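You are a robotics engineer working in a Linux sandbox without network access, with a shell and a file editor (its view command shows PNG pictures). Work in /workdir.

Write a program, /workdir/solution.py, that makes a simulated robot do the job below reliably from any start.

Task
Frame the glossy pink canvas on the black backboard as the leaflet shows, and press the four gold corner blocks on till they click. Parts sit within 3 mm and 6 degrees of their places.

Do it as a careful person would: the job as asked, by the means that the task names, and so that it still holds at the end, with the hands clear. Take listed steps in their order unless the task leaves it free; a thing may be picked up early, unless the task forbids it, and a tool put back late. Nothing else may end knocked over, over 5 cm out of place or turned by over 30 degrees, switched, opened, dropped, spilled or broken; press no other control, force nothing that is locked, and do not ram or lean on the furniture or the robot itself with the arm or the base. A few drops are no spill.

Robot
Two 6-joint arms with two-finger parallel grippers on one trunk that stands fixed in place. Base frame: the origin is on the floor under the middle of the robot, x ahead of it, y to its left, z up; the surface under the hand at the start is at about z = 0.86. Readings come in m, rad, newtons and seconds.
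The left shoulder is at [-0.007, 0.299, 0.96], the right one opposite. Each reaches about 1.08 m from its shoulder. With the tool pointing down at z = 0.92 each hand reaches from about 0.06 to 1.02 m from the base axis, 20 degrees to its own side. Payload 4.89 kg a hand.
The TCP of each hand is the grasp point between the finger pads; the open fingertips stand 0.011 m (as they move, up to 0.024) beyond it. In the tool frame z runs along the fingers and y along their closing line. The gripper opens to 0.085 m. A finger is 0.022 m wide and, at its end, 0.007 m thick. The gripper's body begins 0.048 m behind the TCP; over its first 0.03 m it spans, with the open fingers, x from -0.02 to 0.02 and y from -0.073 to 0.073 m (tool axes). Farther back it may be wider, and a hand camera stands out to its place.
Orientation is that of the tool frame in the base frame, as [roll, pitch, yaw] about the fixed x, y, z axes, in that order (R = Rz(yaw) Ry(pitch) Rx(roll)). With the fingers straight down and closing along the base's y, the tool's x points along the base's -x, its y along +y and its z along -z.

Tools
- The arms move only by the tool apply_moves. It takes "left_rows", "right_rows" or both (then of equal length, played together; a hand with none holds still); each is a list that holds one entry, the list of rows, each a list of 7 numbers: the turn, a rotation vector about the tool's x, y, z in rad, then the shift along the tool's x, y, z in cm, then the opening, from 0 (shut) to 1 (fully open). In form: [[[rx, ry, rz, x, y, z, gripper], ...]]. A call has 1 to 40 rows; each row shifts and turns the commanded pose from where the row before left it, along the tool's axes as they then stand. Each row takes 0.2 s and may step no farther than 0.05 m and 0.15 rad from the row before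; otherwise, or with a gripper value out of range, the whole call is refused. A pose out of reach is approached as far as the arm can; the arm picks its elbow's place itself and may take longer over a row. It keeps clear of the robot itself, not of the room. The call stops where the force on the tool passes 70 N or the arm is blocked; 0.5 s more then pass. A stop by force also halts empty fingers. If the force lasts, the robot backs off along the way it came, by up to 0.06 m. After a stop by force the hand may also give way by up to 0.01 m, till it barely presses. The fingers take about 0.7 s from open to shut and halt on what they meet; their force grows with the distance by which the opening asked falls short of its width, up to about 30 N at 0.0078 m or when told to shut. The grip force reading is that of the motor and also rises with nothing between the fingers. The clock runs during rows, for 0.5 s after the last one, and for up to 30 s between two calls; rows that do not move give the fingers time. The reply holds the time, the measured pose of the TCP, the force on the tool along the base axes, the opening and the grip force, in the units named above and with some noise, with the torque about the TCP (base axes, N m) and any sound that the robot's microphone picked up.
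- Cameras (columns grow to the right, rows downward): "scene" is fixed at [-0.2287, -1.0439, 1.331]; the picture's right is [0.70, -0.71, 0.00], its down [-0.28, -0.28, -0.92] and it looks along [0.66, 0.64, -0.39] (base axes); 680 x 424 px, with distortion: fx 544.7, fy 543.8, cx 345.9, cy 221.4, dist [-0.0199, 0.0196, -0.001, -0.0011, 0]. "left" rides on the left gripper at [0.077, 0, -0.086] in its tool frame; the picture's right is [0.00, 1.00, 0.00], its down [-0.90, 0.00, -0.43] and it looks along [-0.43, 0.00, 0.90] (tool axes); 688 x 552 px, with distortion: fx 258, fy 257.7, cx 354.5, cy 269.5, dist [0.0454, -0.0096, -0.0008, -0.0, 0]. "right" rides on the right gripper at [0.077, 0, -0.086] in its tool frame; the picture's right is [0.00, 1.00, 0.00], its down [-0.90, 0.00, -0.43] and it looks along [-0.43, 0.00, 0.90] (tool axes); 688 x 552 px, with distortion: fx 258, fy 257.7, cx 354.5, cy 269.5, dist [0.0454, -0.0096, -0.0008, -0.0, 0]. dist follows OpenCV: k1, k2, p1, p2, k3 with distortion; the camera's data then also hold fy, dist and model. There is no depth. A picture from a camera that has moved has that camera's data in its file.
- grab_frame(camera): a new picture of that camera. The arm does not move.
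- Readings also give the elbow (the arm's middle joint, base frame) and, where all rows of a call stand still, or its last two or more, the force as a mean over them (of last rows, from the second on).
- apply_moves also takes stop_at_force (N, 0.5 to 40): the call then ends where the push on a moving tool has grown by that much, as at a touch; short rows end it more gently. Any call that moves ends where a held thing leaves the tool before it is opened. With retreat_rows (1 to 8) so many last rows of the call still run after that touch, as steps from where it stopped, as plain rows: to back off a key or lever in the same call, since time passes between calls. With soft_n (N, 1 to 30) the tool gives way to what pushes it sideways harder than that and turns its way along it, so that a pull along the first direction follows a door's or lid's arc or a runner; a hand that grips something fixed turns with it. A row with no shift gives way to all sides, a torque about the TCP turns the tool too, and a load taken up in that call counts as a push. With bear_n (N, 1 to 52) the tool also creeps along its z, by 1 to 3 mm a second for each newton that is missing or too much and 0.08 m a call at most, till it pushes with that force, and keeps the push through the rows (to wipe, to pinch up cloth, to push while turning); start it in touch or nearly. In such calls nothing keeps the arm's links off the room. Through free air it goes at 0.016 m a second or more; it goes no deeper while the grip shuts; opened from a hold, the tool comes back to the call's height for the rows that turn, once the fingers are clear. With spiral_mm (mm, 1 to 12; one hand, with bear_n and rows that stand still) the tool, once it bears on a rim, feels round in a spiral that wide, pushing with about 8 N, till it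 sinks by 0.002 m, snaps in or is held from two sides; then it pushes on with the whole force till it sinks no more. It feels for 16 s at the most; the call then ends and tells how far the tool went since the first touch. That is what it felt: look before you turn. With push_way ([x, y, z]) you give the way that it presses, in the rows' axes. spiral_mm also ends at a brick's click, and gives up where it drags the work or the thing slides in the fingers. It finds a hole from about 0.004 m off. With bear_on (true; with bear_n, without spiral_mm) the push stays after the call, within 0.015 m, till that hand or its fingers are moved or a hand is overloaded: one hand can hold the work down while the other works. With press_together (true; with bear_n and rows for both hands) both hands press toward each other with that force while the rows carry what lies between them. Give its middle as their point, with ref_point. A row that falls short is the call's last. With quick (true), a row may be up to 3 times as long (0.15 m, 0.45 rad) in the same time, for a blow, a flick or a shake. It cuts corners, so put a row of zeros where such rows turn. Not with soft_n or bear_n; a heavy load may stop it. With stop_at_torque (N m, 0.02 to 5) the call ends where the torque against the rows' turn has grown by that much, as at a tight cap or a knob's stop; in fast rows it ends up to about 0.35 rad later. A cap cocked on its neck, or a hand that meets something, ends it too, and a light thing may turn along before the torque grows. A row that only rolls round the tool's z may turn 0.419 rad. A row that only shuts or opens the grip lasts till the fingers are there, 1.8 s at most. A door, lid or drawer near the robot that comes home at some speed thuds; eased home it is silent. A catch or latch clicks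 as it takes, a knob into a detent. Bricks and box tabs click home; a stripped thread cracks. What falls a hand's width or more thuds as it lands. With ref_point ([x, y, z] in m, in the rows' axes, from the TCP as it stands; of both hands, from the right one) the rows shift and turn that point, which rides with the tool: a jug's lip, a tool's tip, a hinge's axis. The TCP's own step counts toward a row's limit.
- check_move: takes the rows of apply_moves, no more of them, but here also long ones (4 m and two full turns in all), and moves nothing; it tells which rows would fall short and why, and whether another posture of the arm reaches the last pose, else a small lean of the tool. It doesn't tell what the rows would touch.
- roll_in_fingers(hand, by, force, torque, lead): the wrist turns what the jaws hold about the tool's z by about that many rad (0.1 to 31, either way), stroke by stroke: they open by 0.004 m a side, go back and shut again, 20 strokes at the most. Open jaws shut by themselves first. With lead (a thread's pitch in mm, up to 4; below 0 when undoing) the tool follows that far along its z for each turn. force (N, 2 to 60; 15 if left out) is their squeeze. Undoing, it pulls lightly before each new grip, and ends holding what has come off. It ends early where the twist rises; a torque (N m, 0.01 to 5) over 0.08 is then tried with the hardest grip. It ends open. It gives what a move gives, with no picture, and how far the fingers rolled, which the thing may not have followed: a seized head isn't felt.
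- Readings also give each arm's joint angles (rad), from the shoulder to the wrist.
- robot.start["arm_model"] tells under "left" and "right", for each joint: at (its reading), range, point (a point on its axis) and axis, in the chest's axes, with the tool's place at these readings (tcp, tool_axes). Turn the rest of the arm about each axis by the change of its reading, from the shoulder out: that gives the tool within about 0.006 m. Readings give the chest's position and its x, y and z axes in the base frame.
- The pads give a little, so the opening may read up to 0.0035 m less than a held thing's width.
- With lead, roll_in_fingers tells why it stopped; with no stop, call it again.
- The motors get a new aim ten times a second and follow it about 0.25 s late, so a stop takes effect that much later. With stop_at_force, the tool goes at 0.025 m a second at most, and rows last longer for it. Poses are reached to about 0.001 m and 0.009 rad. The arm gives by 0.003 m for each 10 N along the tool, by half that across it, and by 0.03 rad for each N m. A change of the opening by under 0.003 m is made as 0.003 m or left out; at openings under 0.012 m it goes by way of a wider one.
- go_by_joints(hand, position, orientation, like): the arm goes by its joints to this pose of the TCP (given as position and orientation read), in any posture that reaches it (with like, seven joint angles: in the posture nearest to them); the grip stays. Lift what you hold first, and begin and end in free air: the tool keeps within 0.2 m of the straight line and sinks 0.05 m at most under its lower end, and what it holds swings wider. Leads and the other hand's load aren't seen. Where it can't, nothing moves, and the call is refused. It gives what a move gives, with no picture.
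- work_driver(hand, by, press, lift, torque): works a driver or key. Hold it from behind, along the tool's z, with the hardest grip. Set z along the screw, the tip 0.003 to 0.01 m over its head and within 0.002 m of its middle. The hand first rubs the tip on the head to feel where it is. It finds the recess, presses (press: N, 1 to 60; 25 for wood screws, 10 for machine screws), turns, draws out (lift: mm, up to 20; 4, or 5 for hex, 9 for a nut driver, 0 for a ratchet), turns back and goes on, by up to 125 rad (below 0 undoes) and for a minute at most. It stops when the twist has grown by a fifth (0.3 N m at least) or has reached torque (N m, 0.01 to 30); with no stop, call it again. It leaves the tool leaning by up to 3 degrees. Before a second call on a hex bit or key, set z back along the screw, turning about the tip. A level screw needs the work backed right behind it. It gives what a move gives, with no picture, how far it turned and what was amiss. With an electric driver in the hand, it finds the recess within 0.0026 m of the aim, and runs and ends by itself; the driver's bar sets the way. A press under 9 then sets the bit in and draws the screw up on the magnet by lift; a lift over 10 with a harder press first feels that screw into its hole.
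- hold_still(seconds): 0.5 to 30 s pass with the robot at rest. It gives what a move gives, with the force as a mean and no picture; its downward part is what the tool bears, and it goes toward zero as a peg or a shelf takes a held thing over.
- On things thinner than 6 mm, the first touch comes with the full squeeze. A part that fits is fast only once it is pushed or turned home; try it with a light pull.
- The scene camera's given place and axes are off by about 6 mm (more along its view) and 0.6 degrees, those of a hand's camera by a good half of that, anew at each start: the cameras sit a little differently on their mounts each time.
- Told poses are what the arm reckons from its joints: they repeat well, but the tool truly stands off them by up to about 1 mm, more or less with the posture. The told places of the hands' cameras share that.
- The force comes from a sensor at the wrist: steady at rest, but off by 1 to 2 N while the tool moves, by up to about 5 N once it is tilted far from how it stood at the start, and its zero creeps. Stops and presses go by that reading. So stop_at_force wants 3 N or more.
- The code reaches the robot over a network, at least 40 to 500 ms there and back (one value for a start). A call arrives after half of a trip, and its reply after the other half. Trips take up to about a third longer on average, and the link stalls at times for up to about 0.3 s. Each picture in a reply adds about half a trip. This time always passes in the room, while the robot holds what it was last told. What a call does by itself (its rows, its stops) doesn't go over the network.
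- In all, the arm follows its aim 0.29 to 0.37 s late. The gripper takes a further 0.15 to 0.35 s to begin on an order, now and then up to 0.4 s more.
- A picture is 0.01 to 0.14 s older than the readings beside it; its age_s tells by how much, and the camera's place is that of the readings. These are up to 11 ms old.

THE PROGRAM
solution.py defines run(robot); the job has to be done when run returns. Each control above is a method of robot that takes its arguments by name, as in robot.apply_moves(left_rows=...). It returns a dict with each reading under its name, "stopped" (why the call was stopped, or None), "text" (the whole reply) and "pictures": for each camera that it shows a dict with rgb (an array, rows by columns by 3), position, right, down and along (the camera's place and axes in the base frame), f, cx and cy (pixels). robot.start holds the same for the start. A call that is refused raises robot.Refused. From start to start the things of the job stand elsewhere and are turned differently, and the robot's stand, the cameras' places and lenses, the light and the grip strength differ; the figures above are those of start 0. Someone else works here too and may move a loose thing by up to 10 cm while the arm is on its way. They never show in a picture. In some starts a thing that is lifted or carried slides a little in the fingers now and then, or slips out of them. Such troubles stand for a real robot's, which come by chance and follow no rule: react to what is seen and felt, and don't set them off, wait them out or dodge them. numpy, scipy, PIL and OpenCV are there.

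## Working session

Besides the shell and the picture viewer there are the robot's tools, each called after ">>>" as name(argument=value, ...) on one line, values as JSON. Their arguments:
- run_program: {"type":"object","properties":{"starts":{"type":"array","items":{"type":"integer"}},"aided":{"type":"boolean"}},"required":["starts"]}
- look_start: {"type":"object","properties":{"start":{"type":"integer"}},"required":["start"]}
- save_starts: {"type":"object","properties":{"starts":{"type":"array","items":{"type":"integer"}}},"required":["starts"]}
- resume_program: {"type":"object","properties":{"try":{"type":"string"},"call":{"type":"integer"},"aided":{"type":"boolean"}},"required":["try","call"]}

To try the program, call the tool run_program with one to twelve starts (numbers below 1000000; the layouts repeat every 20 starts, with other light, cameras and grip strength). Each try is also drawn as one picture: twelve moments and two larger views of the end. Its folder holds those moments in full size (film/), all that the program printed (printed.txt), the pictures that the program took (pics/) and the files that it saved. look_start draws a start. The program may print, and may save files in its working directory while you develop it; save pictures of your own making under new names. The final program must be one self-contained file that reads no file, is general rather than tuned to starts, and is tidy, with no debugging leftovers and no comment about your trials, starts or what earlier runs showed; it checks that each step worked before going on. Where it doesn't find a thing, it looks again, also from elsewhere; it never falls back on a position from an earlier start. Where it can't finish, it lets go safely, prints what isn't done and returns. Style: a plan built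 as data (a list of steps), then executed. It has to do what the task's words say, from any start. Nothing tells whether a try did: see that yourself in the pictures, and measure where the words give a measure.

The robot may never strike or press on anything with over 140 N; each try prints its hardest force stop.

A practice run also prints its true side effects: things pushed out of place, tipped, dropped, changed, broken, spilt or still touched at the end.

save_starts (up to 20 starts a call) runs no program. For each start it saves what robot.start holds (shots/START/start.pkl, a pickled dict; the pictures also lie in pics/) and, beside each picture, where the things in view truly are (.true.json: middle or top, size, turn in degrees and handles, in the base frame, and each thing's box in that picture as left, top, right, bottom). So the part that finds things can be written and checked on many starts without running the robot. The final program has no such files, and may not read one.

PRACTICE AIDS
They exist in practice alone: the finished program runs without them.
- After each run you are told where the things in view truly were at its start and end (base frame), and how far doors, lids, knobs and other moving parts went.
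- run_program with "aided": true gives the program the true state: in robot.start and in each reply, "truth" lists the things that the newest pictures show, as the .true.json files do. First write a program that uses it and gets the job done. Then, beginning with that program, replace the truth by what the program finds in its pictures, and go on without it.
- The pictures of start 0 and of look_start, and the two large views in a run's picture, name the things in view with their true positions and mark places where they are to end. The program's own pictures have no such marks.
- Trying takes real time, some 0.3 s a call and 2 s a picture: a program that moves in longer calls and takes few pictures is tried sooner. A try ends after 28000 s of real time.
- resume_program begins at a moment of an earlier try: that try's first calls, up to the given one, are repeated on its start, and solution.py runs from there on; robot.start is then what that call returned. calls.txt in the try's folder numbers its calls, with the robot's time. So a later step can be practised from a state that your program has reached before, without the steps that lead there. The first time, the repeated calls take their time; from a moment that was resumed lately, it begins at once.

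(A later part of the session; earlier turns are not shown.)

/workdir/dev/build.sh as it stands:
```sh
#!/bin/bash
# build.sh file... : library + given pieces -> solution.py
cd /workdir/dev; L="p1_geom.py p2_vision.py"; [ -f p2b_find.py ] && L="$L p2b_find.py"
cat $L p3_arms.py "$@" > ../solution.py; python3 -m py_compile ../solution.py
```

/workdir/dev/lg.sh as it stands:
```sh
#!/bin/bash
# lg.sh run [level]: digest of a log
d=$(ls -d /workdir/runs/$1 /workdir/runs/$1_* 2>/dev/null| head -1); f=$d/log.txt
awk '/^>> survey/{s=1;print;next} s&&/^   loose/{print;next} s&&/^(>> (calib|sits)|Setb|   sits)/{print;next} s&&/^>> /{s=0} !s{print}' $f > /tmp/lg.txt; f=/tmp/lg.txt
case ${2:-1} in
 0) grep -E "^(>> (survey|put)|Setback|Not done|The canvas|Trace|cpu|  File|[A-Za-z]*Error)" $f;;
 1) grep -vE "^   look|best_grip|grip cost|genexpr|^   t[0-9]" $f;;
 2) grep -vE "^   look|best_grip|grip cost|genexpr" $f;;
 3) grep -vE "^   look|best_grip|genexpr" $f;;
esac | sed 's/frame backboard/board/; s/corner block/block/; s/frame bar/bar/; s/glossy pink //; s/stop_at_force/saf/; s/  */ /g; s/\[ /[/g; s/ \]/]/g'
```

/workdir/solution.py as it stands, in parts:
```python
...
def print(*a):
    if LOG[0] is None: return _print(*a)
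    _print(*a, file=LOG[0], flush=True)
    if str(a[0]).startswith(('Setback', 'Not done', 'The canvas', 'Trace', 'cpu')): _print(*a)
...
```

```bash
cd /workdir/dev; ./lg.sh 017_start18 1 | grep -n -B12 -A16 "left the tool" | cut -c1-220 | head -90
```

```text
16- L located canvas [25, 26] 0.76 n192 [351.8 221.6 890.1] rpy[0.1 0. 1.1] moved 0.8 0.5 err [-0.2 -0.4 0.1] T -89.0 0
17- F sight_board board [25, 26] 0.83 n242 [379.4 6.9 860.3] rpy[-0.1 0.2 -3.9] err [-0.5 -0.1 0.3] T -94.0 0
18- F sight_board board [27, 28] 0.82 n296 [381. 7.9 860.7] rpy[0.3 0.4 -3.8] err [1.2 0.8 0.7] T -94.0 0
19- F sight_board board [29, 30] 0.87 n236 [381.2 8. 860.9] rpy[0.5 0.3 -3.8] err [1.3 0.8 0.9] T -94.0 0
20->> sits [0. 0. 22.5] rpy[0. 0. 0.] t162 call 76
21- L sits canvas [31, 32] 0.89 n201 [381. 7.7 882.8] rpy[-0.1 0.2 -3.6] moved 0.5 0.3 err [0. 0.7 -0.2] T -94.0 0
22- F sight_board board [31, 32] 0.93 n271 [380.9 8.3 860.5] rpy[0.3 0.4 -3.8] err [1. 1.2 0.5] T -94.0 0
23- sits True
24->> set_part [0. 91. 8.5] rpy[0. 0. 0.] t162 call 76
25->> pick [355.3 -193.6 862.1] rpy[0. 0.3 -0.3] [0. 91. 8.5] rpy[0. 0. 0.] t162 call 76
26- L located bar [33] 0.83 n106 [354.4 -194.5 860.9] rpy[0. 0.4 -0.7] moved 1.7 0.4 err [-0.4 0.5 0.9] T 0.0 0
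27- L located bar [33, 34] 0.83 n212 [354.6 -194.5 860.3] rpy[0. 0.3 -0.7] moved 0.6 0.1 err [-0.2 0.5 0.3] T 0.0 0
28:Setback while trying to set the left bar: stopped in row 5 (right hand): the held thing left the tool; the commanded pose is now the measured one.
29->> free_hands t182 call 88
30:Setback while trying to clear the hands: stopped in row 2 (right hand): the held thing left the tool; the commanded pose is now the measured one.
31->> free_hands t183 call 89
32->> survey t189 call 93
33- loose bar [354.7 -192.7 861.3] rpy[0.1 0.1 -1.3] err [-0.3 1.2 1.3] T -1.0 0
34- loose bar [358.3 -247.6 860.7] rpy[0.6 0.1 5.2] err [-1.7 1.2 0.7] T 6.0 0
35- loose bar [413.7 -147.6 860.7] rpy[0. -0.5 171.2] err [-0.1 0.4 0.7] T -8.0 0
36- loose bar [371.6 -300. 860.3] rpy[-0. 0.2 -0.6] err [0.7 1. 0.3] T 0.0 0
37- loose block [343. 430.9 871.2] rpy[6.1 85.2 -80.3] err [-0.2 -0.5 0.6] T 94.0 84
38- loose block [415.7 445.4 871.2] rpy[-26.8 83.5 -107.3] err [-0.5 -1.5 1.1] T 99.0 84
39- loose block [591.6 103.3 870.5] rpy[1. 84.6 47.3] err [0.2 0.8 0.1] T -133.0 84
40- loose block [480. 242.5 877.3] rpy[-4.4 82.7 80.3] err [-0.4 1.7 -0.1] T -95.0 84
41- loose holder [467.2 240. 860.2] rpy[0. -0.1 89.8] 
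42- loose painting block [352.3 222.7 860.4] rpy[-0.3 -0.2 1.2] 
43->> lay_canvas t218 call 121
44->> set_part [0. 91. 8.5] rpy[0. 0. 0.] t218 call 121
45->> pick [358.3 -247.6 860.7] rpy[0.6 0.1 5.2] [0. 91. 8.5] rpy[0. 0. 0.] t218 call 121
46- L located bar [53] 0.85 n106 [359.2 -248. 860.3] rpy[0.5 0.1 4.9] moved 1.2 0.3 err [-0.7 0.7 0.3] T 6.0 0
```

```bash
cd /workdir/dev; cat hooks.py hooks2.py | head -120
```

```text
# ---- dev hooks
import pickle, time
np.set_printoptions(precision=4, suppress=True, linewidth=170)
TRUTH = []
CALLS = [0]
_print, LOG = print, [None]
def print(*a):
    if LOG[0] is None: return _print(*a)
    _print(*a, file=LOG[0], flush=True)
    if str(a[0]).startswith(('Setback', 'Not done', 'The canvas', 'Trace', 'cpu')): _print(*a)
_look, _play = Arms.look, Arms.play
COUNT = [0]
VERBOSE = [True]
def look(self, hand):
    v = _look(self, hand); COUNT[0] += 1; v.number = COUNT[0]
    if self.reading.get('truth'): TRUTH[:] = self.reading['truth']
    pic = {k: x for k, x in self.reading['pictures'][hand].items() if k != 'rgb'}
    pickle.dump(dict(pic=pic, hand=hand, call=CALLS[0], reading={k: x for k, x in self.reading.items() if k != 'pictures'}, mount={h: m.copy() for h, m in self.mount.items()}, bias={h: m.copy() for h, m in self.bias.items()}, tone={h: m.copy() for h, m in self.table_tone.items()}), open('v%03d.pkl' % COUNT[0], 'wb'))
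    if VERBOSE[0]: print('   look', COUNT[0], hand, 'call', CALLS[0])
    return v
def play(self, paths, rest=0, **o):
    s = _play(self, paths, rest, **o); r = self.reading
    extra = [l[:17] if l.startswith('stopped in row') and 'as was asked' in l else l for l in r['text'].split('\n') if not l.startswith(('left_', 'right_', 'chest', 'clock')) and 'joints allow' not in l]
    if VERBOSE[0]:
        print('   t%.0f c%d' % (r['clock'], CALLS[0]), *['%s %s e%s F%s op %.1f' % (h[0], np.round(self.pose(h)[:3, 3] * 1000, 1), np.round((self.pose(h) - p[-1])[:3, 3] * 1000, 1), r[h + '_wrist_force'], r[h + '_opening'] * 1000) for h, p in paths.items()], *o.keys(), *extra)
    return s
Arms.look, Arms.play = look, play
def fmt(T):
    return '%s rpy%s' % (np.round(T[:3, 3] * 1000, 1), np.round(Rotation.from_matrix(T[:3, :3]).as_euler('xyz', degrees=True), 1))
def true_poses(things, name):
    out = []
    for t in things:
        if t['name'] != name: continue
        c, yaw = np.array(t['centre']), np.radians(t['yaw'])
        if name == 'corner block':
            out.append(pose(c, turn(Z * (yaw + np.pi)) @ turn(Y * np.radians(t['tilt']))) @ pose((0, 0, -0.0285)))
        else:
            out.append(flat(c[0], c[1], c[2] - t['size'][2] / 2, yaw))
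    return out


# ---- dev hooks 2
import traceback, sys
NAMES = {id(BOARD): 'frame backboard', id(CANVAS): 'glossy pink canvas', id(BAR): 'frame bar', id(BLOCK): 'corner block', id(HOLDER): 'corner block holder', id(STAND): 'painting block'}
MID = {id(BOARD): .016, id(CANVAS): .009, id(BAR): .023, id(BLOCK): .0285, id(HOLDER): .01, id(STAND): .015}
def versus(shape, frame):
    c = carry(frame, Z * MID.get(id(shape), .009))
    ts = [t for t in TRUTH if t['name'] == NAMES.get(id(shape), 'glossy pink canvas')]
    if not ts: return ''
    t = min(ts, key=lambda t: norm(c - t['centre']))
    return 'err %s T %s %s' % (np.round((c - t['centre']) * 1000, 1), t['yaw'], t.get('tilt'))
_locate, _fit = locate, fit
DEPTH = [0]
def locate(views, parts, frame, *a):
    DEPTH[0] += 1; t = time.process_time()
    m = _locate(views, parts, frame, *a); DEPTH[0] -= 1; out, share = m[:2]
    print('  L', sys._getframe(1).f_code.co_name, NAMES.get(id(parts[0][0])), [v.number for v in views], '%.2f n%d' % m[1:], fmt(out), 'moved %.1f %.1f' % (gap(frame, out) * 1000, np.degrees(norm(rotvec(inverse(frame) @ out)))), versus(parts[0][0], out))
    return m
def fit(views, parts, start, *a, **k):
    m = _fit(views, parts, start, *a, **k); out, share = m[:2]
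    if not DEPTH[0]: print('  F', sys._getframe(1).f_code.co_name, NAMES.get(id(parts[0][0])), [v.number for v in views], '%.2f n%d' % m[1:], fmt(out), versus(parts[0][0], out))
    return m
def traced(name):
    f = getattr(Job, name)
    def g(self, *a, **k):
        t = time.process_time()
        print('>>', name, *[x if isinstance(x, (str, int)) else fmt(x.pose) if isinstance(x, (Part, Seat)) else '' for x in a], 't%.0f' % self.arms.reading['clock'], 'call', CALLS[0])
        r = f(self, *a, **k)
        if name == 'survey':
            for p in self.loose: print('   loose', p.kind.name, fmt(p.pose), versus(p.kind.shape, p.pose))
            pickle.dump(dict(board=self.board, loose=[(p.kind.name, p.pose) for p in self.loose], standing=np.packbits(self.clutter.standing), shape=self.clutter.standing.shape), open('survey%03d.pkl' % COUNT[0], 'wb'))
        if name in ('best_grip',): print('   grip cost %.1f' % r.cost, r.hand, fmt(r.tool), r.hold.tips, r.spare, '%.1fs' % (time.process_time() - t))
        if name in ('sits', 'sink'): print('  ', name, r)
        if name == 'meeting': print('   meeting', fmt(r[0]), r[1].side, r[1].tips, '%.1fs' % (time.process_time() - t))
        return r
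    g.__name__ = name
    setattr(Job, name, g); return f, g
SWAP = dict(traced(n) for n in dir(Job) if n in ('survey', 'calibrate', 'lay_canvas', 'pick', 'best_grip', 'hand_over', 'insert', 'sits', 'set_part', 'inspect', 'put_down', 'free_hands', 'press', 'meeting', 'sink'))
PLAN[:] = [Step(w, SWAP.get(s, s), a) for w, s, a in PLAN]
class Counting:
    def __init__(s, r): s.r = r
    def __getattr__(s, k):
        v = getattr(s.r, k)
        if k in ('apply_moves', 'grab_frame', 'hold_still', 'go_by_joints', 'check_move'):
            def f(*a, **kw):
                CALLS[0] += 1; return v(*a, **kw)
            return f
        return v
_run = run
def run(robot):
    t = time.process_time(); LOG[0] = open('log.txt', 'w')
    try: _run(Counting(robot))
    except Exception: print(traceback.format_exc())
    print('cpu %.0f' % (time.process_time() - t), 'calls', CALLS[0], 'looks', COUNT[0])
```

```bash
cd /workdir/dev; ./lg.sh 017_start18 2 | grep -n -B10 -A8 "trying to set the left bar: stopped" | cut -c1-260 | head -40; sed -n 80,92p /workdir/runs/017_start18/calls.txt | cut -c1-200
```

```text
44->> set_part [0. 91. 8.5] rpy[0. 0. 0.] t162 call 76
45->> pick [355.3 -193.6 862.1] rpy[0. 0.3 -0.3] [0. 91. 8.5] rpy[0. 0. 0.] t162 call 76
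46- t169 c78 l [360.7 421.8 1178.8] e[0.7 1.8 -1.2] F[0.0, 0.3, -0.1] op 45.1
47- t173 c80 r [362.3 -193.7 1008.9] e[1.3 -0.1 -0.6] F[-0.2, 0.5, -0.4] op 34.3
48- L located bar [33] 0.83 n106 [354.4 -194.5 860.9] rpy[0. 0.4 -0.7] moved 1.7 0.4 err [-0.4 0.5 0.9] T 0.0 0
49- t175 c83 r [359.9 -194.6 958.6] e[-0.3 -0.1 0.3] F[-0.1, -0.2, 0.2] op 34.3
50- L located bar [33, 34] 0.83 n212 [354.6 -194.5 860.3] rpy[0. 0.3 -0.7] moved 0.6 0.1 err [-0.2 0.5 0.3] T 0.0 0
51- t177 c85 r [360. -194.7 947.1] e[-0.2 -0.2 -0.7] F[0.1, -0.1, 0.2] op 34.3
52- t179 c86 r [360.3 -194.4 918.3] e[0.3 0.1 0.5] F[-0.1, 0.1, 0.3] op 34.3 saf
53- t181 c87 r [360.2 -194.4 918.4] e[-0.1 0. 0.1] F[-0.2, -0.4, 0.7] op 18.0
54:Setback while trying to set the left bar: stopped in row 5 (right hand): the held thing left the tool; the commanded pose is now the measured one.
55->> free_hands t182 call 88
56-Setback while trying to clear the hands: stopped in row 2 (right hand): the held thing left the tool; the commanded pose is now the measured one.
57->> free_hands t183 call 89
58- t185 c90 r [359. -195.4 1002.6] e[-0.5 -0.1 0.1] F[0.1, -0.1, -0.3] op 0.0
59- t189 c93 r [360.2 -420. 1180.4] e[0.2 -0. 0.4] F[0.1, -0.1, 0.4] op 0.0
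60->> survey t189 call 93
61- loose bar [354.7 -192.7 861.3] rpy[0.1 0.1 -1.3] err [-0.3 1.2 1.3] T -1.0 0
62- loose bar [358.3 -247.6 860.7] rpy[0.6 0.1 5.2] err [-1.7 1.2 0.7] T 6.0 0
80 172.8 s apply_moves
81 173.0 s grab_frame
82 173.3 s check_move
83 174.9 s apply_moves
84 175.1 s grab_frame
85 176.6 s apply_moves
86 179.4 s apply_moves
87 181.0 s apply_moves
88 182.4 s apply_moves
89 183.4 s apply_moves
90 185.1 s apply_moves
91 185.2 s check_move
92 185.4 s check_move
```

```bash
cd /workdir/dev; for r in 017_start14 017_start18 017_start2; do echo == $r; ./lg.sh $r 0 | grep -v "^>> survey" | cut -c1-200; done
```

```text
== 017_start14
Setback while trying to set the near bar: TEST DROP at [0.28 -0.02 0.99].
Setback while trying to set the near bar: the bar does not go on.
>> put_down right t475 call 247
Setback while trying to set the right bar: TEST DROP at [0.35 -0.08 0.99].
Setback while trying to set the near right block: TEST DROP at [0.36 0.28 0.97].
Setback while trying to set the near right block: TEST DROP at [0.42 0.33 0.97].
Setback while trying to set the near right block: TEST DROP at [0.42 0.27 0.97].
Setback while trying to set the near left block: something is in the way at the block.
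The canvas is framed and the four blocks have clicked.
cpu 541 calls 854 looks 290
== 017_start18
Setback while trying to set the left bar: stopped in row 5 (right hand): the held thing left the tool; the commanded pose is now the measured one.
Setback while trying to clear the hands: stopped in row 2 (right hand): the held thing left the tool; the commanded pose is now the measured one.
Setback while trying to set the left bar: TEST DROP at [0.39 0.03 0.99].
Setback while trying to set the far bar: TEST DROP at [0.42 -0.14 0.99].
Setback while trying to set the far bar: TEST DROP at [0.46 -0.04 0.99].
Setback while trying to set the near bar: TEST DROP at [0.53 -0.06 0.91].
Setback while trying to set the near bar: TEST DROP at [0.35 -0.25 1.].
Setback while trying to set the right bar: something is in the way at the bar.
The canvas is framed and the four blocks have clicked.
cpu 341 calls 841 looks 277
== 017_start2
Setback while trying to set the right bar: TEST DROP at [0.41 -0.4 1.].
Setback while trying to set the right bar: the bar does not sit in the fingers as it should.
>> put_down right t389 call 222
Setback while trying to set the right bar: TEST DROP at [0.44 -0.2 0.99].
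Setback while trying to set the far right block: TEST DROP at [0.55 -0.21 1.01].
Setback while trying to set the near left block: the fingers did not close on the block.
Setback while trying to set the near left block: TEST DROP at [0.58 0.09 0.97].
Setback while trying to set the near left block: TEST DROP at [0.52 0.05 1.01].
Setback while trying to set the near left block: something is in the way at the block.
Setback while trying to set the near left block: the block does not sit in the fingers as it should.
>> put_down right t1442 call 837
The canvas is framed and the four blocks have clicked.
cpu 317 calls 943 looks 331
```

```bash
cd /workdir/dev; cat p1_geom.py
```

```text
"""Frames the canvas: canvas on the riser, four bars on their dowels, four corner blocks on their pins."""
import itertools
import re
from dataclasses import dataclass
from functools import cached_property, lru_cache
from typing import Callable, NamedTuple

import cv2
import numpy as np
from scipy import ndimage
from scipy.spatial.transform import Rotation

HANDS = ("left", "right")
OTHER = {"left": "right", "right": "left"}
SIDE = {"left": 1, "right": -1}
TABLE = 0.86
FULL_OPENING = 0.085
QUARTER = np.pi / 2
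X, Y, Z = np.eye(3)
DOWN = np.diag([-1.0, 1.0, -1.0])
ITSELF = np.eye(4)


class Setback(Exception):
    """A step did not come out as it should."""


# ---------------------------------------------------------------- poses

def turn(vector):
    return Rotation.from_rotvec(vector).as_matrix()


def unit(vector):
    return vector / norm(vector)


def rotvec(matrix):
    return Rotation.from_matrix(matrix[:3, :3]).as_rotvec()


def pose(place=(0, 0, 0), axes=np.eye(3)):
    out = np.eye(4)
    out[:3, :3], out[:3, 3] = axes, place
    return out


def flat(x, y, z, yaw):
    return pose((x, y, z), turn(Z * yaw))


def carry(frame, points):
    return points @ frame[:3, :3].T + frame[:3, 3]


def inverse(frame):
    return pose(-frame[:3, :3].T @ frame[:3, 3], frame[:3, :3].T)


def nudged(frame, change):
    """The frame shifted and turned along its own axes."""
    return frame @ pose(change[:3], turn(change[3:]))


def shifted(frame, shift):
    """The frame shifted along the base axes."""
    return pose(shift) @ frame


def at_height(frame, z):
    return shifted(frame, Z * (z - frame[2, 3]))


def yaw_of(frame):
    return np.arctan2(frame[1, 0], frame[0, 0])


def wrapped(angle, period=2 * np.pi):
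    return (angle + period / 2) % period - period / 2


def norm(vector):
    return np.linalg.norm(vector, axis=-1)


def ramp(value, low, high):
    return np.clip((value - low) / (high - low), 0, 1)


def gap(a, b):
    return norm(a[:3, 3] - b[:3, 3])


def pointing(heading, tilt=0.0, lean=0.0):
    """Tool axes: fingers down, camera behind, then tilted toward the heading and leaned sideways."""
    return turn(Z * heading) @ turn(-Y * tilt) @ turn(X * lean) @ DOWN


def swing_and_heading(frame):
    """Splits the tool's axes into a heading and the shortest swing away from straight down."""
    axis = np.cross(-Z, frame[:3, 2])
    swing = axis / max(norm(axis), 1e-9) * np.arctan2(norm(axis), -frame[2, 2])
    return swing, yaw_of(turn(-swing) @ frame[:3, :3] @ DOWN)


# ---------------------------------------------------------------- shapes

def slab(length, width, foot, top, x=0.0, y=0.0):
    return (x - length / 2, y - width / 2, foot), (x + length / 2, y + width / 2, top)


class Shape:
    """A part made of boxes, with points sampled along their edges."""

    def __init__(self, boxes, step=0.005):
        self.boxes = np.array(boxes, float)
        points, along, faces, widths = [], [], [], []
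        axes = np.eye(3)
        for box, a, (i, j) in itertools.product(self.boxes, range(3), itertools.product((0, 1), repeat=2)):
            b, c = (a + 1) % 3, (a + 2) % 3
            size = box[1] - box[0]
            count = int((size / step)[a])
            for k in range(count):
                point = box[0] + size * (axes[a] * (k + 1) / (count + 1) + axes[b] * i + axes[c] * j)
                points.append(point)
                along.append(axes[a])
                faces.append((axes[b] * (2 * i - 1), axes[c] * (2 * j - 1)))
                widths.append((size[c], size[b]))
        self.points, self.along, self.faces, self.widths = map(np.array, (points, along, faces, widths))

    def hides(self, points, eye, margin):
        """Which points lie behind this shape, seen from the eye (all in the shape's frame)."""
        way = eye - points
        way[np.abs(way) < 1e-9] = 1e-9
        a = (self.boxes[:, :1] - margin - points) / way
        b = (self.boxes[:, 1:] + margin - points) / way
        enter, leave = np.minimum(a, b).max(2), np.maximum(a, b).min(2)
        return ((enter < leave) & (leave > 0) & (enter < 1)).any(0)

    @cached_property
    def skin(self):
        """Points all over the boxes' faces."""
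        points = []
        for low, high in self.boxes:
            counts = np.ceil((high - low) / np.clip(min(high - low) / 2, 0.004, 0.016)).astype(int) + 1
            lattice = np.array(list(itertools.product(*map(np.linspace, low, high, counts))))
            points.append(lattice[((lattice == low) | (lattice == high)).any(1)])
        return np.concatenate(points)

    @cached_property
    def core(self):
        """Points a little way inside."""
        return self.skin + (self.skin.mean(0) - self.skin) / 4

    def distance(self, points):
        outside = np.maximum(self.boxes[:, :1] - points, points - self.boxes[:, 1:])
        return (norm(np.maximum(outside, 0)) + np.minimum(outside.max(2), 0)).min(0)


BOARD_TOP, LEDGE, RISER_TOP, PIN_TOP, DOWEL_TOP, PIN_RING = 0.0085, 0.0225, 0.032, 0.0235, 0.0205, 0.091
CANVAS_SIDE, CANVAS_HEIGHT, STAND_HEIGHT = 0.15, 0.018, 0.03
BAR_LENGTH, BAR_WIDTH, BAR_HEIGHT, DOWEL_PLACE = 0.161, 0.018, 0.046, 0.045
SHAFT, SHAFT_LENGTH, CAP, BLOCK_HEIGHT = 0.0197, 0.046, 0.0296, 0.056

BOARD = Shape([slab(0.204, 0.204, 0, BOARD_TOP), slab(0.1, 0.1, BOARD_TOP, LEDGE),
               slab(0.075, 0.075, LEDGE, RISER_TOP)])
PEGS = Shape([slab(0.006, 0.006, BOARD_TOP, top, *(turn(Z * k * QUARTER) @ (PIN_RING, y, 0))[:2]) for k in range(4)
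              for y, top in ((-DOWEL_PLACE, DOWEL_TOP), (DOWEL_PLACE, DOWEL_TOP), (PIN_RING, PIN_TOP))], 1.0)
CANVAS = Shape([slab(CANVAS_SIDE, CANVAS_SIDE, 0, CANVAS_HEIGHT)])
STAND = Shape([slab(0.1, 0.1, 0, STAND_HEIGHT)])
BAR = Shape([slab(BAR_LENGTH, BAR_WIDTH, 0, BAR_HEIGHT)], (0.004, 0.0013, 0.003))
BLOCK = Shape([slab(SHAFT, SHAFT, 0, SHAFT_LENGTH), slab(CAP, CAP, SHAFT_LENGTH, BLOCK_HEIGHT)], 0.0025)
HOLDER = Shape([slab(0.208, 0.04, 0, 0.008)] + [slab(0.006, 0.006, 0.008, 0.02, x) for x in (-0.078, -0.026, 0.026, 0.078)],
               0.0125)


def tip_reach(opening):
    """How far the fingertips stand beyond the TCP; they swing on an arc."""
    return np.sqrt(0.057 ** 2 - (opening / 2 - 0.0055) ** 2) - 0.033


@lru_cache(maxsize=None)
def gripper_shape(opening):
    tip, half, knuckle = tip_reach(opening), opening / 2, max(opening / 4, 0.008)
    boxes = [((-0.035, -0.035, -0.22), (0.035, 0.035, -0.08)), ((-0.02, -0.04, -0.08), (0.02, 0.04, -0.053)),
             ((-0.06, -0.02, -0.11), (-0.03, 0.02, -0.07))]
    for side in (1, -1):
        for x, inner, outer, back, front in ((0.011, half, half + 0.0075, tip - 0.037, tip),
                                             (0.008, half, half + 0.014, tip - 0.037, tip - 0.005),
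                                             (0.013, half, half + 0.021, tip - 0.045, tip - 0.033),
                                             (0.02, knuckle, half + 0.033, -0.045, tip - 0.042),
                                             (0.02, knuckle, 0.056 + 0.4 * half, -0.09, -0.045)):
            y = sorted((side * inner, side * outer))
            boxes.append(((-x, y[0], back), (x, y[1], front)))
    return Shape(boxes, 1.0)


CAMERA = np.array([0.077, 0.0, -0.086])
CAMERA_CASE = Shape([(CAMERA - (0.04, 0.014, 0.03), CAMERA + 0.014)], 1.0)


def hand_points(opening):
    return np.concatenate([gripper_shape(opening).skin, CAMERA_CASE.skin])
```

```bash
cd /workdir/dev; cat p2_vision.py
```

```text
# ---------------------------------------------------------------- pictures

MOUNT_DOUBT = (0.004, 0.004, 0.004, 0.006, 0.006, 0.006)


class View:
    """A picture of a hand's camera, with the grippers that may stand in it."""

    def __init__(self, picture, hand, arms):
        self.hand, self.mount, self.table_tone = hand, arms.mount[hand], arms.table_tone[hand]
        self.image = cv2.GaussianBlur(picture["rgb"].astype(np.float32), (0, 0), 0.8)
        self.told = pose(picture["position"], np.array([picture["right"], picture["down"], picture["along"]]).T)
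        self.bias = arms.bias[hand]
        self.focal = np.array([picture["f"], picture.get("fy", picture["f"])])
        self.middle = np.array([picture["cx"], picture["cy"]])
        self.dist = np.array(picture.get("dist", np.zeros(5)))
        self.tool = arms.pose(hand)
        self.grippers = [(gripper_shape(arms.opening(h)), arms.pose(h)) for h in HANDS]
        self.grain = max(1.0, float(np.median(norm(self.image[:, 2:] - self.image[:, :-2]))) / 2)

    def tones(self, points=None):
        """Brightness, green over red and blue over red, as logarithms and against the table's; all over or at points."""
        logs = np.log((self.image if points is None else self.sample(self.project(points)[None])[0]) + 4)
        logs[..., 1:] -= logs[..., :1]
        return logs - self.table_tone

    @cached_property
    def unblocked(self):
        """Which pixels look past the grippers."""
        rows, columns = self.image.shape[:2]
        pixels = np.stack(np.meshgrid(np.arange(1.5, columns, 4), np.arange(1.5, rows, 4)), -1)
        rays = np.dstack([(pixels - self.middle) / self.focal, np.ones(pixels.shape[:2])]).reshape(-1, 3)
        free = self.unhidden(carry(self.camera(), rays * 0.25), margin=0.002)
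        return cv2.resize(free.reshape(pixels.shape[:2]).astype(np.float32), (columns, rows))

    def camera(self, mount=None):
        return shifted(nudged(self.told, self.mount if mount is None else mount), self.bias)

    def project(self, points, mount=None):
        seen = carry(inverse(self.camera(mount)), points)
        depth = np.maximum(seen[..., 2], 1e-3)
        x, y = np.clip(seen[..., 0] / depth, -2, 2), np.clip(seen[..., 1] / depth, -2, 2)
        k1, k2, p1, p2, k3 = self.dist
        r = x * x + y * y
        bend = 1 + r * (k1 + r * (k2 + r * k3))
        return np.stack([x * bend + 2 * p1 * x * y + p2 * (r + 2 * x * x),
                         y * bend + 2 * p2 * x * y + p1 * (r + 2 * y * y)], -1) * self.focal + self.middle

    def inside(self, pixels, border=4):
        return ((pixels > border) & (pixels < np.array(self.image.shape[1::-1]) - 1 - border)).all(-1)

    def sample(self, pixels, image=None):
        """The picture's values at an array of pixels of shape (rows, columns, 2)."""
        return cv2.remap(self.image if image is None else image, pixels.astype(np.float32), None,
                         cv2.INTER_LINEAR, borderMode=cv2.BORDER_REPLICATE)

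    def unhidden(self, points, others=(), margin=0.0012):
        eye, free = self.camera()[:3, 3], np.ones(len(points), bool)
        for shape, frame in [*self.grippers, *others]:
            back = inverse(frame)
            free &= ~shape.hides(carry(back, points), carry(back, eye), margin)
        return free

    def in_sight(self, points, others=()):
        return self.inside(self.project(points)) & self.unhidden(points, others)

    def edges(self, shape, frame, others=()):
        """The shape's visible edge points: their numbers, pixels, and normals in the picture."""
        eye = carry(inverse(frame), self.camera()[:3, 3])
        sight = eye - shape.points
        facing = np.einsum("nkj,nj->nk", shape.faces, sight) / norm(sight)[:, None]
        breadth = facing * shape.widths / norm(sight)[:, None] * self.focal[0]
        outline = facing.min(1) < 0
        clear = (facing.max(1) > 0) & (outline | (breadth.min(1) > 3))
        index = np.flatnonzero(clear & ~shape.hides(shape.points, eye, -1e-4))
        index = index[self.in_sight(carry(frame, shape.points[index]), others)]
        pixels = self.project(carry(frame, shape.points[index]))
        run = self.project(carry(frame, shape.points[index] + 1e-3 * shape.along[index])) - pixels
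        keep = norm(run) > 0.2 * self.focal[0] * 1e-3 / norm(sight[index])
        return index[keep], pixels[keep], run[keep, ::-1] * (-1, 1) / norm(run[keep])[:, None]

    def seek(self, pixels, normals, reach):
        """The strongest nearby edge across each normal: its offset in pixels and how surely it is one."""
        if not len(pixels):
            return np.zeros(0), np.zeros(0)
        steps = np.arange(-reach - 1, reach + 1.01, 0.5)
        line = pixels[:, None] + normals[:, None] * steps[:, None]
        side = normals[:, None, ::-1] * (-1.5, 1.5)
        before, after = self.sample(line - side), self.sample(line + side)
        profile = (before + self.sample(line) + after) / 3
        slope, steps = norm(profile[:, 2:] - profile[:, :-2]), steps[2:-2]
        left, middle, right = slope[:, :-2], slope[:, 1:-1], slope[:, 2:]
        askew = norm(after - before)[:, 2:-2] / 3 / np.maximum(middle, 1e-3)
        sure = ramp(middle / self.grain, 1.5, 3.5) * ramp(askew, 0.5, 0.2) * (middle >= np.maximum(left, right))
        best = np.arange(len(pixels)), (sure * np.sqrt(middle) * np.exp(-0.5 * (steps / reach) ** 2)).argmax(1)
        fine = (left[best] - right[best]) / np.minimum(left[best] - 2 * middle[best] + right[best], -1e-6) / 4
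        return steps[best[1]] + np.clip(fine, -0.5, 0.5), sure[best]


class Match(NamedTuple):
    """A fitted pose, the share of its edge points that the pictures bear out, and their number."""
    pose: np.ndarray
    share: float
    points: int

    @property
    def support(self):
        return self.points * (self.share - 0.33)


def fit(views, parts, start, spread, others=(), reaches=(8, 6, 4, 3, 2, 2), mount=None):
    """Moves a frame till the edges of its parts lie on the pictures' edges.

    parts lists (shape, pose in the frame); spread is the doubt about the frame along and about its own axes.
    With a mount, that of the views' camera is fitted too, in place.
    """
    spread = np.array([*spread, *(MOUNT_DOUBT if mount is not None else ())], float)
    state = np.zeros(len(spread))
    if mount is not None:
        state[6:] = mount
    for reach in reaches:
        frame, found = nudged(start, state[:6]), []
        for view in views:
            points, aims, normals, weights = [], [], [], []
            for k, (shape, seat) in enumerate(parts):
                rest = [(s, frame @ p) for n, (s, p) in enumerate(parts) if n != k]
                index, pixels, normal = view.edges(shape, frame @ seat, [*others, *rest])
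                offset, sure = view.seek(pixels, normal, reach)
                points.append(carry(seat, shape.points[index]))
                aims.append(pixels + normal * offset[:, None])
                normals.append(normal)
                weights.append(sure)
            found.append([np.concatenate(item) for item in (points, aims, normals, weights)])
        weight = np.concatenate([item[3] for item in found])
        if len(weight) < 12:
            return Match(start, 0.0, 12)

        def misses(s):
            moved, camera = nudged(start, s[:6]), s[6:] if mount is not None else None
            return np.concatenate([((view.project(carry(moved, p), camera) - aim) * n).sum(1)
                                   for view, (p, aim, n, _) in zip(views, found)])

        miss = misses(state)
        slopes = np.array([(misses(state + step) - miss) * 1e3 for step in np.diag(spread * 1e-3)]).T
        step = np.zeros(len(state))
        for _ in range(6):
            trust = weight / (1 + ((miss + slopes @ step) / (reach / 4)) ** 2) * min(1.0, (2 / reach) ** 2)
            step = -np.linalg.solve(slopes.T @ (slopes * trust[:, None]) + np.eye(len(state)),
                                    slopes.T @ (miss * trust) + state / spread)
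        state += step * spread
        if mount is not None:
            mount[:] = state[6:]
    return Match(nudged(start, state[:6]), np.mean(weight * np.exp(-0.5 * (miss + slopes @ step) ** 2)), len(weight))


def edge_field(tones, faint):
    """The edges of a picture of tones, as complex numbers at twice the angle of their normals; 1 long when strong."""
    slope = (np.gradient(tones, axis=0) + 1j * np.gradient(tones, axis=1)) * np.float32((1, 1.5, 0.6))
    edge = (slope ** 2).sum(-1) / ((abs(slope) ** 2).sum(-1) + faint ** 2)
    return np.dstack([edge.real, edge.imag]).astype(np.float32)


def search(views, parts, pivot, wide, tint=None):
    """The likeliest poses within wide of the pivot: many guesses, of which the best climb on by edges and tint."""
    random = np.random.default_rng(0)
    points, along, faces = map(np.concatenate, zip(*[(carry(seat, shape.points), shape.along @ seat[:3, :3].T,
                                                      shape.faces @ seat[:3, :3].T) for shape, seat in parts]))
    chosen = np.linspace(0, len(points) - 1, 90).astype(int)
    points, along, faces = points[chosen], along[chosen], faces[chosen]
    fields = [cv2.GaussianBlur(np.dstack([edge_field(view.tones(), 0.03), tint(view.tones()) if tint else 0 * view.unblocked,
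                                          view.unblocked]), (0, 0), 1.5) for view in views]

    def placed(changes):
        return carry(pivot, changes[:, :3]), pivot[:3, :3] @ Rotation.from_euler("xyz", changes[:, 3:]).as_matrix()

    def worth(changes):
        places, axes = placed(changes)
        world, heading = places[:, None] + points @ axes.transpose(0, 2, 1), along @ axes.transpose(0, 2, 1)
        total = -300 * np.maximum(TABLE - 0.002 - world[..., 2].min(1), 0)
        for view, field in zip(views, fields):
            eyes = np.einsum("nji,nj->ni", axes, view.camera()[:3, 3] - places)
            facing = (np.einsum("pkj,nj->npk", faces, eyes) > np.einsum("pkj,pj->pk", faces, points)).any(2)
            pixels = view.project(world)
            run = (view.project(world + 1e-3 * heading) - pixels) @ (1j, 1)
            seen = view.sample(pixels, field)
            response = -((seen[..., :2] @ (1, -1j)) * (run / np.maximum(abs(run), 1e-6)) ** 2).real
            middle = pixels.mean(1, keepdims=True)
            tinted = view.sample(middle + 0.8 * (pixels - middle), field)[..., 2]
            total += ((facing * (response - 0.1) + 0.4 * tinted) * seen[..., 3] * view.inside(pixels)).mean(1) / len(views)
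        return total

    guesses = random.uniform(-1, 1, (3000, 6)) * wide
    guesses = guesses[np.argsort(worth(guesses))[-40:]]
    for spread in (0.2, 0.14, 0.1, 0.07, 0.05, 0.03):
        broods = guesses[:, None] + random.normal(0, spread, (30, 6)) * wide * (np.arange(30) > 0)[:, None]
        guesses = broods[np.arange(len(broods)), worth(broods.reshape(-1, 6)).reshape(len(broods), -1).argmax(1)]
    return [pose(*pair) for pair in zip(*placed(guesses[np.argsort(worth(guesses))[-8:]]))]


def locate(views, parts, frame, pivot, doubt, others=(), wide=None, tint=None, enough=0.9):
    """Fits a frame whose doubt is given in the pivot's axes; short of enough share, it also tries poses within wide."""
    offset = inverse(pivot) @ frame
    parts = [(shape, offset @ seat) for shape, seat in parts]
    best = fit(views, parts, pivot, doubt, others)
    if wide is not None and best.share < enough:
        rivals = [fit(views, parts, start, np.maximum(doubt, np.array(wide) / 10), others, reaches=(5, 4, 3, 2, 2))
                  for start in search(views, parts, pivot, wide, tint)]
        best = max([best] + [rival for rival in rivals if rival.share > best.share + 0.06
                             and min(carry(rival.pose @ seat, shape.points)[:, 2].min() for shape, seat in parts) > TABLE - 0.004],
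                   key=lambda match: match.support)
    return Match(best.pose @ offset, best.share * min(1, best.points / 50), best.points)
```

```bash
cd /workdir/dev; cp p4_job.py old_p4_v5.py; mkdir -p v5; cp p1_geom.py p2_vision.py p2b_find.py p3_arms.py p4_job.py v5/; awk 'length>120{print FILENAME":"FNR": "$0}' p1_geom.py p2_vision.py p2b_find.py p3_arms.py p4_job.py; python3 -m pyflakes --version; python3 -m black --version
```

```text
p1_geom.py:173: HOLDER = Shape([slab(0.208, 0.04, 0, 0.008)] + [slab(0.006, 0.006, 0.008, 0.02, x) for x in (-0.078, -0.026, 0.026, 0.078)],
p2_vision.py:24:         """Brightness, green over red and blue over red, as logarithms and against the table's; all over or at points."""
p2_vision.py:172:     fields = [cv2.GaussianBlur(np.dstack([edge_field(view.tones(), 0.03), tint(view.tones()) if tint else 0 * view.unblocked,
p2_vision.py:191:             total += ((facing * (response - 0.1) + 0.4 * tinted) * seen[..., 3] * view.inside(pixels)).mean(1) / len(views)
p2_vision.py:211:                              and min(carry(rival.pose @ seat, shape.points)[:, 2].min() for shape, seat in parts) > TABLE - 0.004],
p4_job.py:17:         return pose(self.tips - self.way * tip_reach(self.width), np.array([self.side, np.cross(self.way, self.side), self.way]).T)
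p4_job.py:108: BLOCKS = Kind("corner block", BLOCK, gold, 4, BLOCK_LYING.raised(0, 0.02, 0.041, 0.055) + BLOCK_UPRIGHT.raised(0, 0.02, 0.041)
p4_job.py:114: SIDES = {name: Seat(BARS, flat(PIN_RING * x, PIN_RING * y, BOARD_TOP, x * QUARTER), 2, DOWEL_TOP - BOARD_TOP, np.array([x, y, 0]))
p4_job.py:116: CORNERS = {name: Seat(BLOCKS, flat(PIN_RING * x, PIN_RING * y, BOARD_TOP, 0), 4, PIN_TOP - BOARD_TOP, np.array([x, y, 0]))
p4_job.py:167:         slants = [(0, 0)] if hold.width == CAP else itertools.product((0, -0.2, 0.2, -0.4, 0.4), (0, -0.15, 0.15, -0.3, 0.3))
p4_job.py:180:     return {hand: canvas @ pose((0, side * (CANVAS_SIDE - squeeze) / 2, max(-depth, 0)), pointing(-side * QUARTER, tilt)) @ edge
p4_job.py:187:           for x, z, ys in ((0.47, 1.25, (0.09, 0.3, 0.51)), (0.61, 1.23, (0.51, 0.3, 0.09)), (0.75, 1.18, (0.09, 0.3, 0.51)))
p4_job.py:213:         return [(shape, self.board @ place) for shape, place in [*self.assembly(), (PEGS, ITSELF)]] + self.lying_about(apart)
p4_job.py:247:         spots = [(self.board, 0)] if self.filled else spot(views, self.area, BOARD, black, ITSELF, BOARD_TOP, QUARTER, 3)
p4_job.py:250:         starts = [squared_to(at_height(frame, TABLE), 0 if self.board is None else yaw_of(self.board)) for frame, _ in spots]
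p4_job.py:313:             found += [judge(Part(kind, frame), score, 0) for frame, score in spots if score > 0.3 and self.has_room(Part(kind, frame))]
p4_job.py:315:             found += [judge(part, score, 0.7) for _, part, score in [item for item in found if self.has_room(item[1])][:8]]
p4_job.py:461:             reluctance += 8 * sum(gap(tool, other) < 0.012 and norm(rotvec(inverse(tool) @ other)) < 0.25 for other in self.misgrips)
p4_job.py:564:         places = itertools.product(self.area[0, 0] + np.array([0.13, 0.19, 0.25]), np.arange(-0.24, 0.3, 0.06), TABLE + np.array([0.11, 0.14, 0.18]), (0, -0.7, 0.7))
p4_job.py:709:                  for x in self.board[0, 3] + np.arange(0, 0.3, 0.04) for y in np.arange(-0.2, 0.45, 0.04) for heading in (0, 1.5)]
p4_job.py:769:             frames = [start @ pose(change[:3, 3] * t, turn(rotvec(change) * t)) for t in np.arange(1, count + 1) / count]
p4_job.py:779:         shapes = [Shape([slab(CANVAS_SIDE, CANVAS_SIDE - give, 0, CANVAS_HEIGHT)]) for give in np.arange(0, 0.011, 0.002)]
p4_job.py:780:         match = max((fit(views, [(shape, ITSELF)], self.frame, (0.003, 0.003, 0.002, 0.02, 0.02, 0.02)) for shape in shapes),
p4_job.py:792:         for shift in (lambda side: self.frame[:3, 1] * side * (0.006 + max(self.squeeze, 0) / 2), lambda side: Z * 0.07):
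p4_job.py:793:             self.arms.move_both({hand: shifted(self.arms.pose(hand), shift(side)) for hand, side in SIDE.items()}, step=0.01)
p4_job.py:835:         print("Not done: no click was heard at", ", ".join(name for name, seat in CORNERS.items() if seat not in job.clicked))
python3.13: No module named pyflakes
python3.13: No module named black
```

```bash
cd /workdir/dev; ./build.sh p4_job.py; python3 - <<'E'
import ast,re,collections
src=open('/workdir/solution.py').read()
t=ast.parse(src)
names=set()
for n in ast.walk(t):
    if isinstance(n,(ast.FunctionDef,ast.ClassDef)): names.add(n.name)
    if isinstance(n,ast.Name) and isinstance(n.ctx,ast.Store): names.add(n.id)
    if isinstance(n,ast.arg): names.add(n.arg)
    if isinstance(n,ast.Attribute) and isinstance(n.ctx,ast.Store): names.add(n.attr)
for n in sorted(names):
    c=len(re.findall(r'\b'+n+r'\b',src))
    if c<2: print(n,c)
# unused locals
for f in ast.walk(t):
    if isinstance(f,ast.FunctionDef):
        st=set(n.id for n in ast.walk(f) if isinstance(n,ast.Name) and isinstance(n.ctx,ast.Store))|set(a.arg for a in f.args.args)
        ld=set(n.id for n in ast.walk(f) if isinstance(n,ast.Name) and isinstance(n.ctx,ast.Load))
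        if st-ld-{'_','self'}: print(f.name, st-ld)
E
```

```text
(no output)
```

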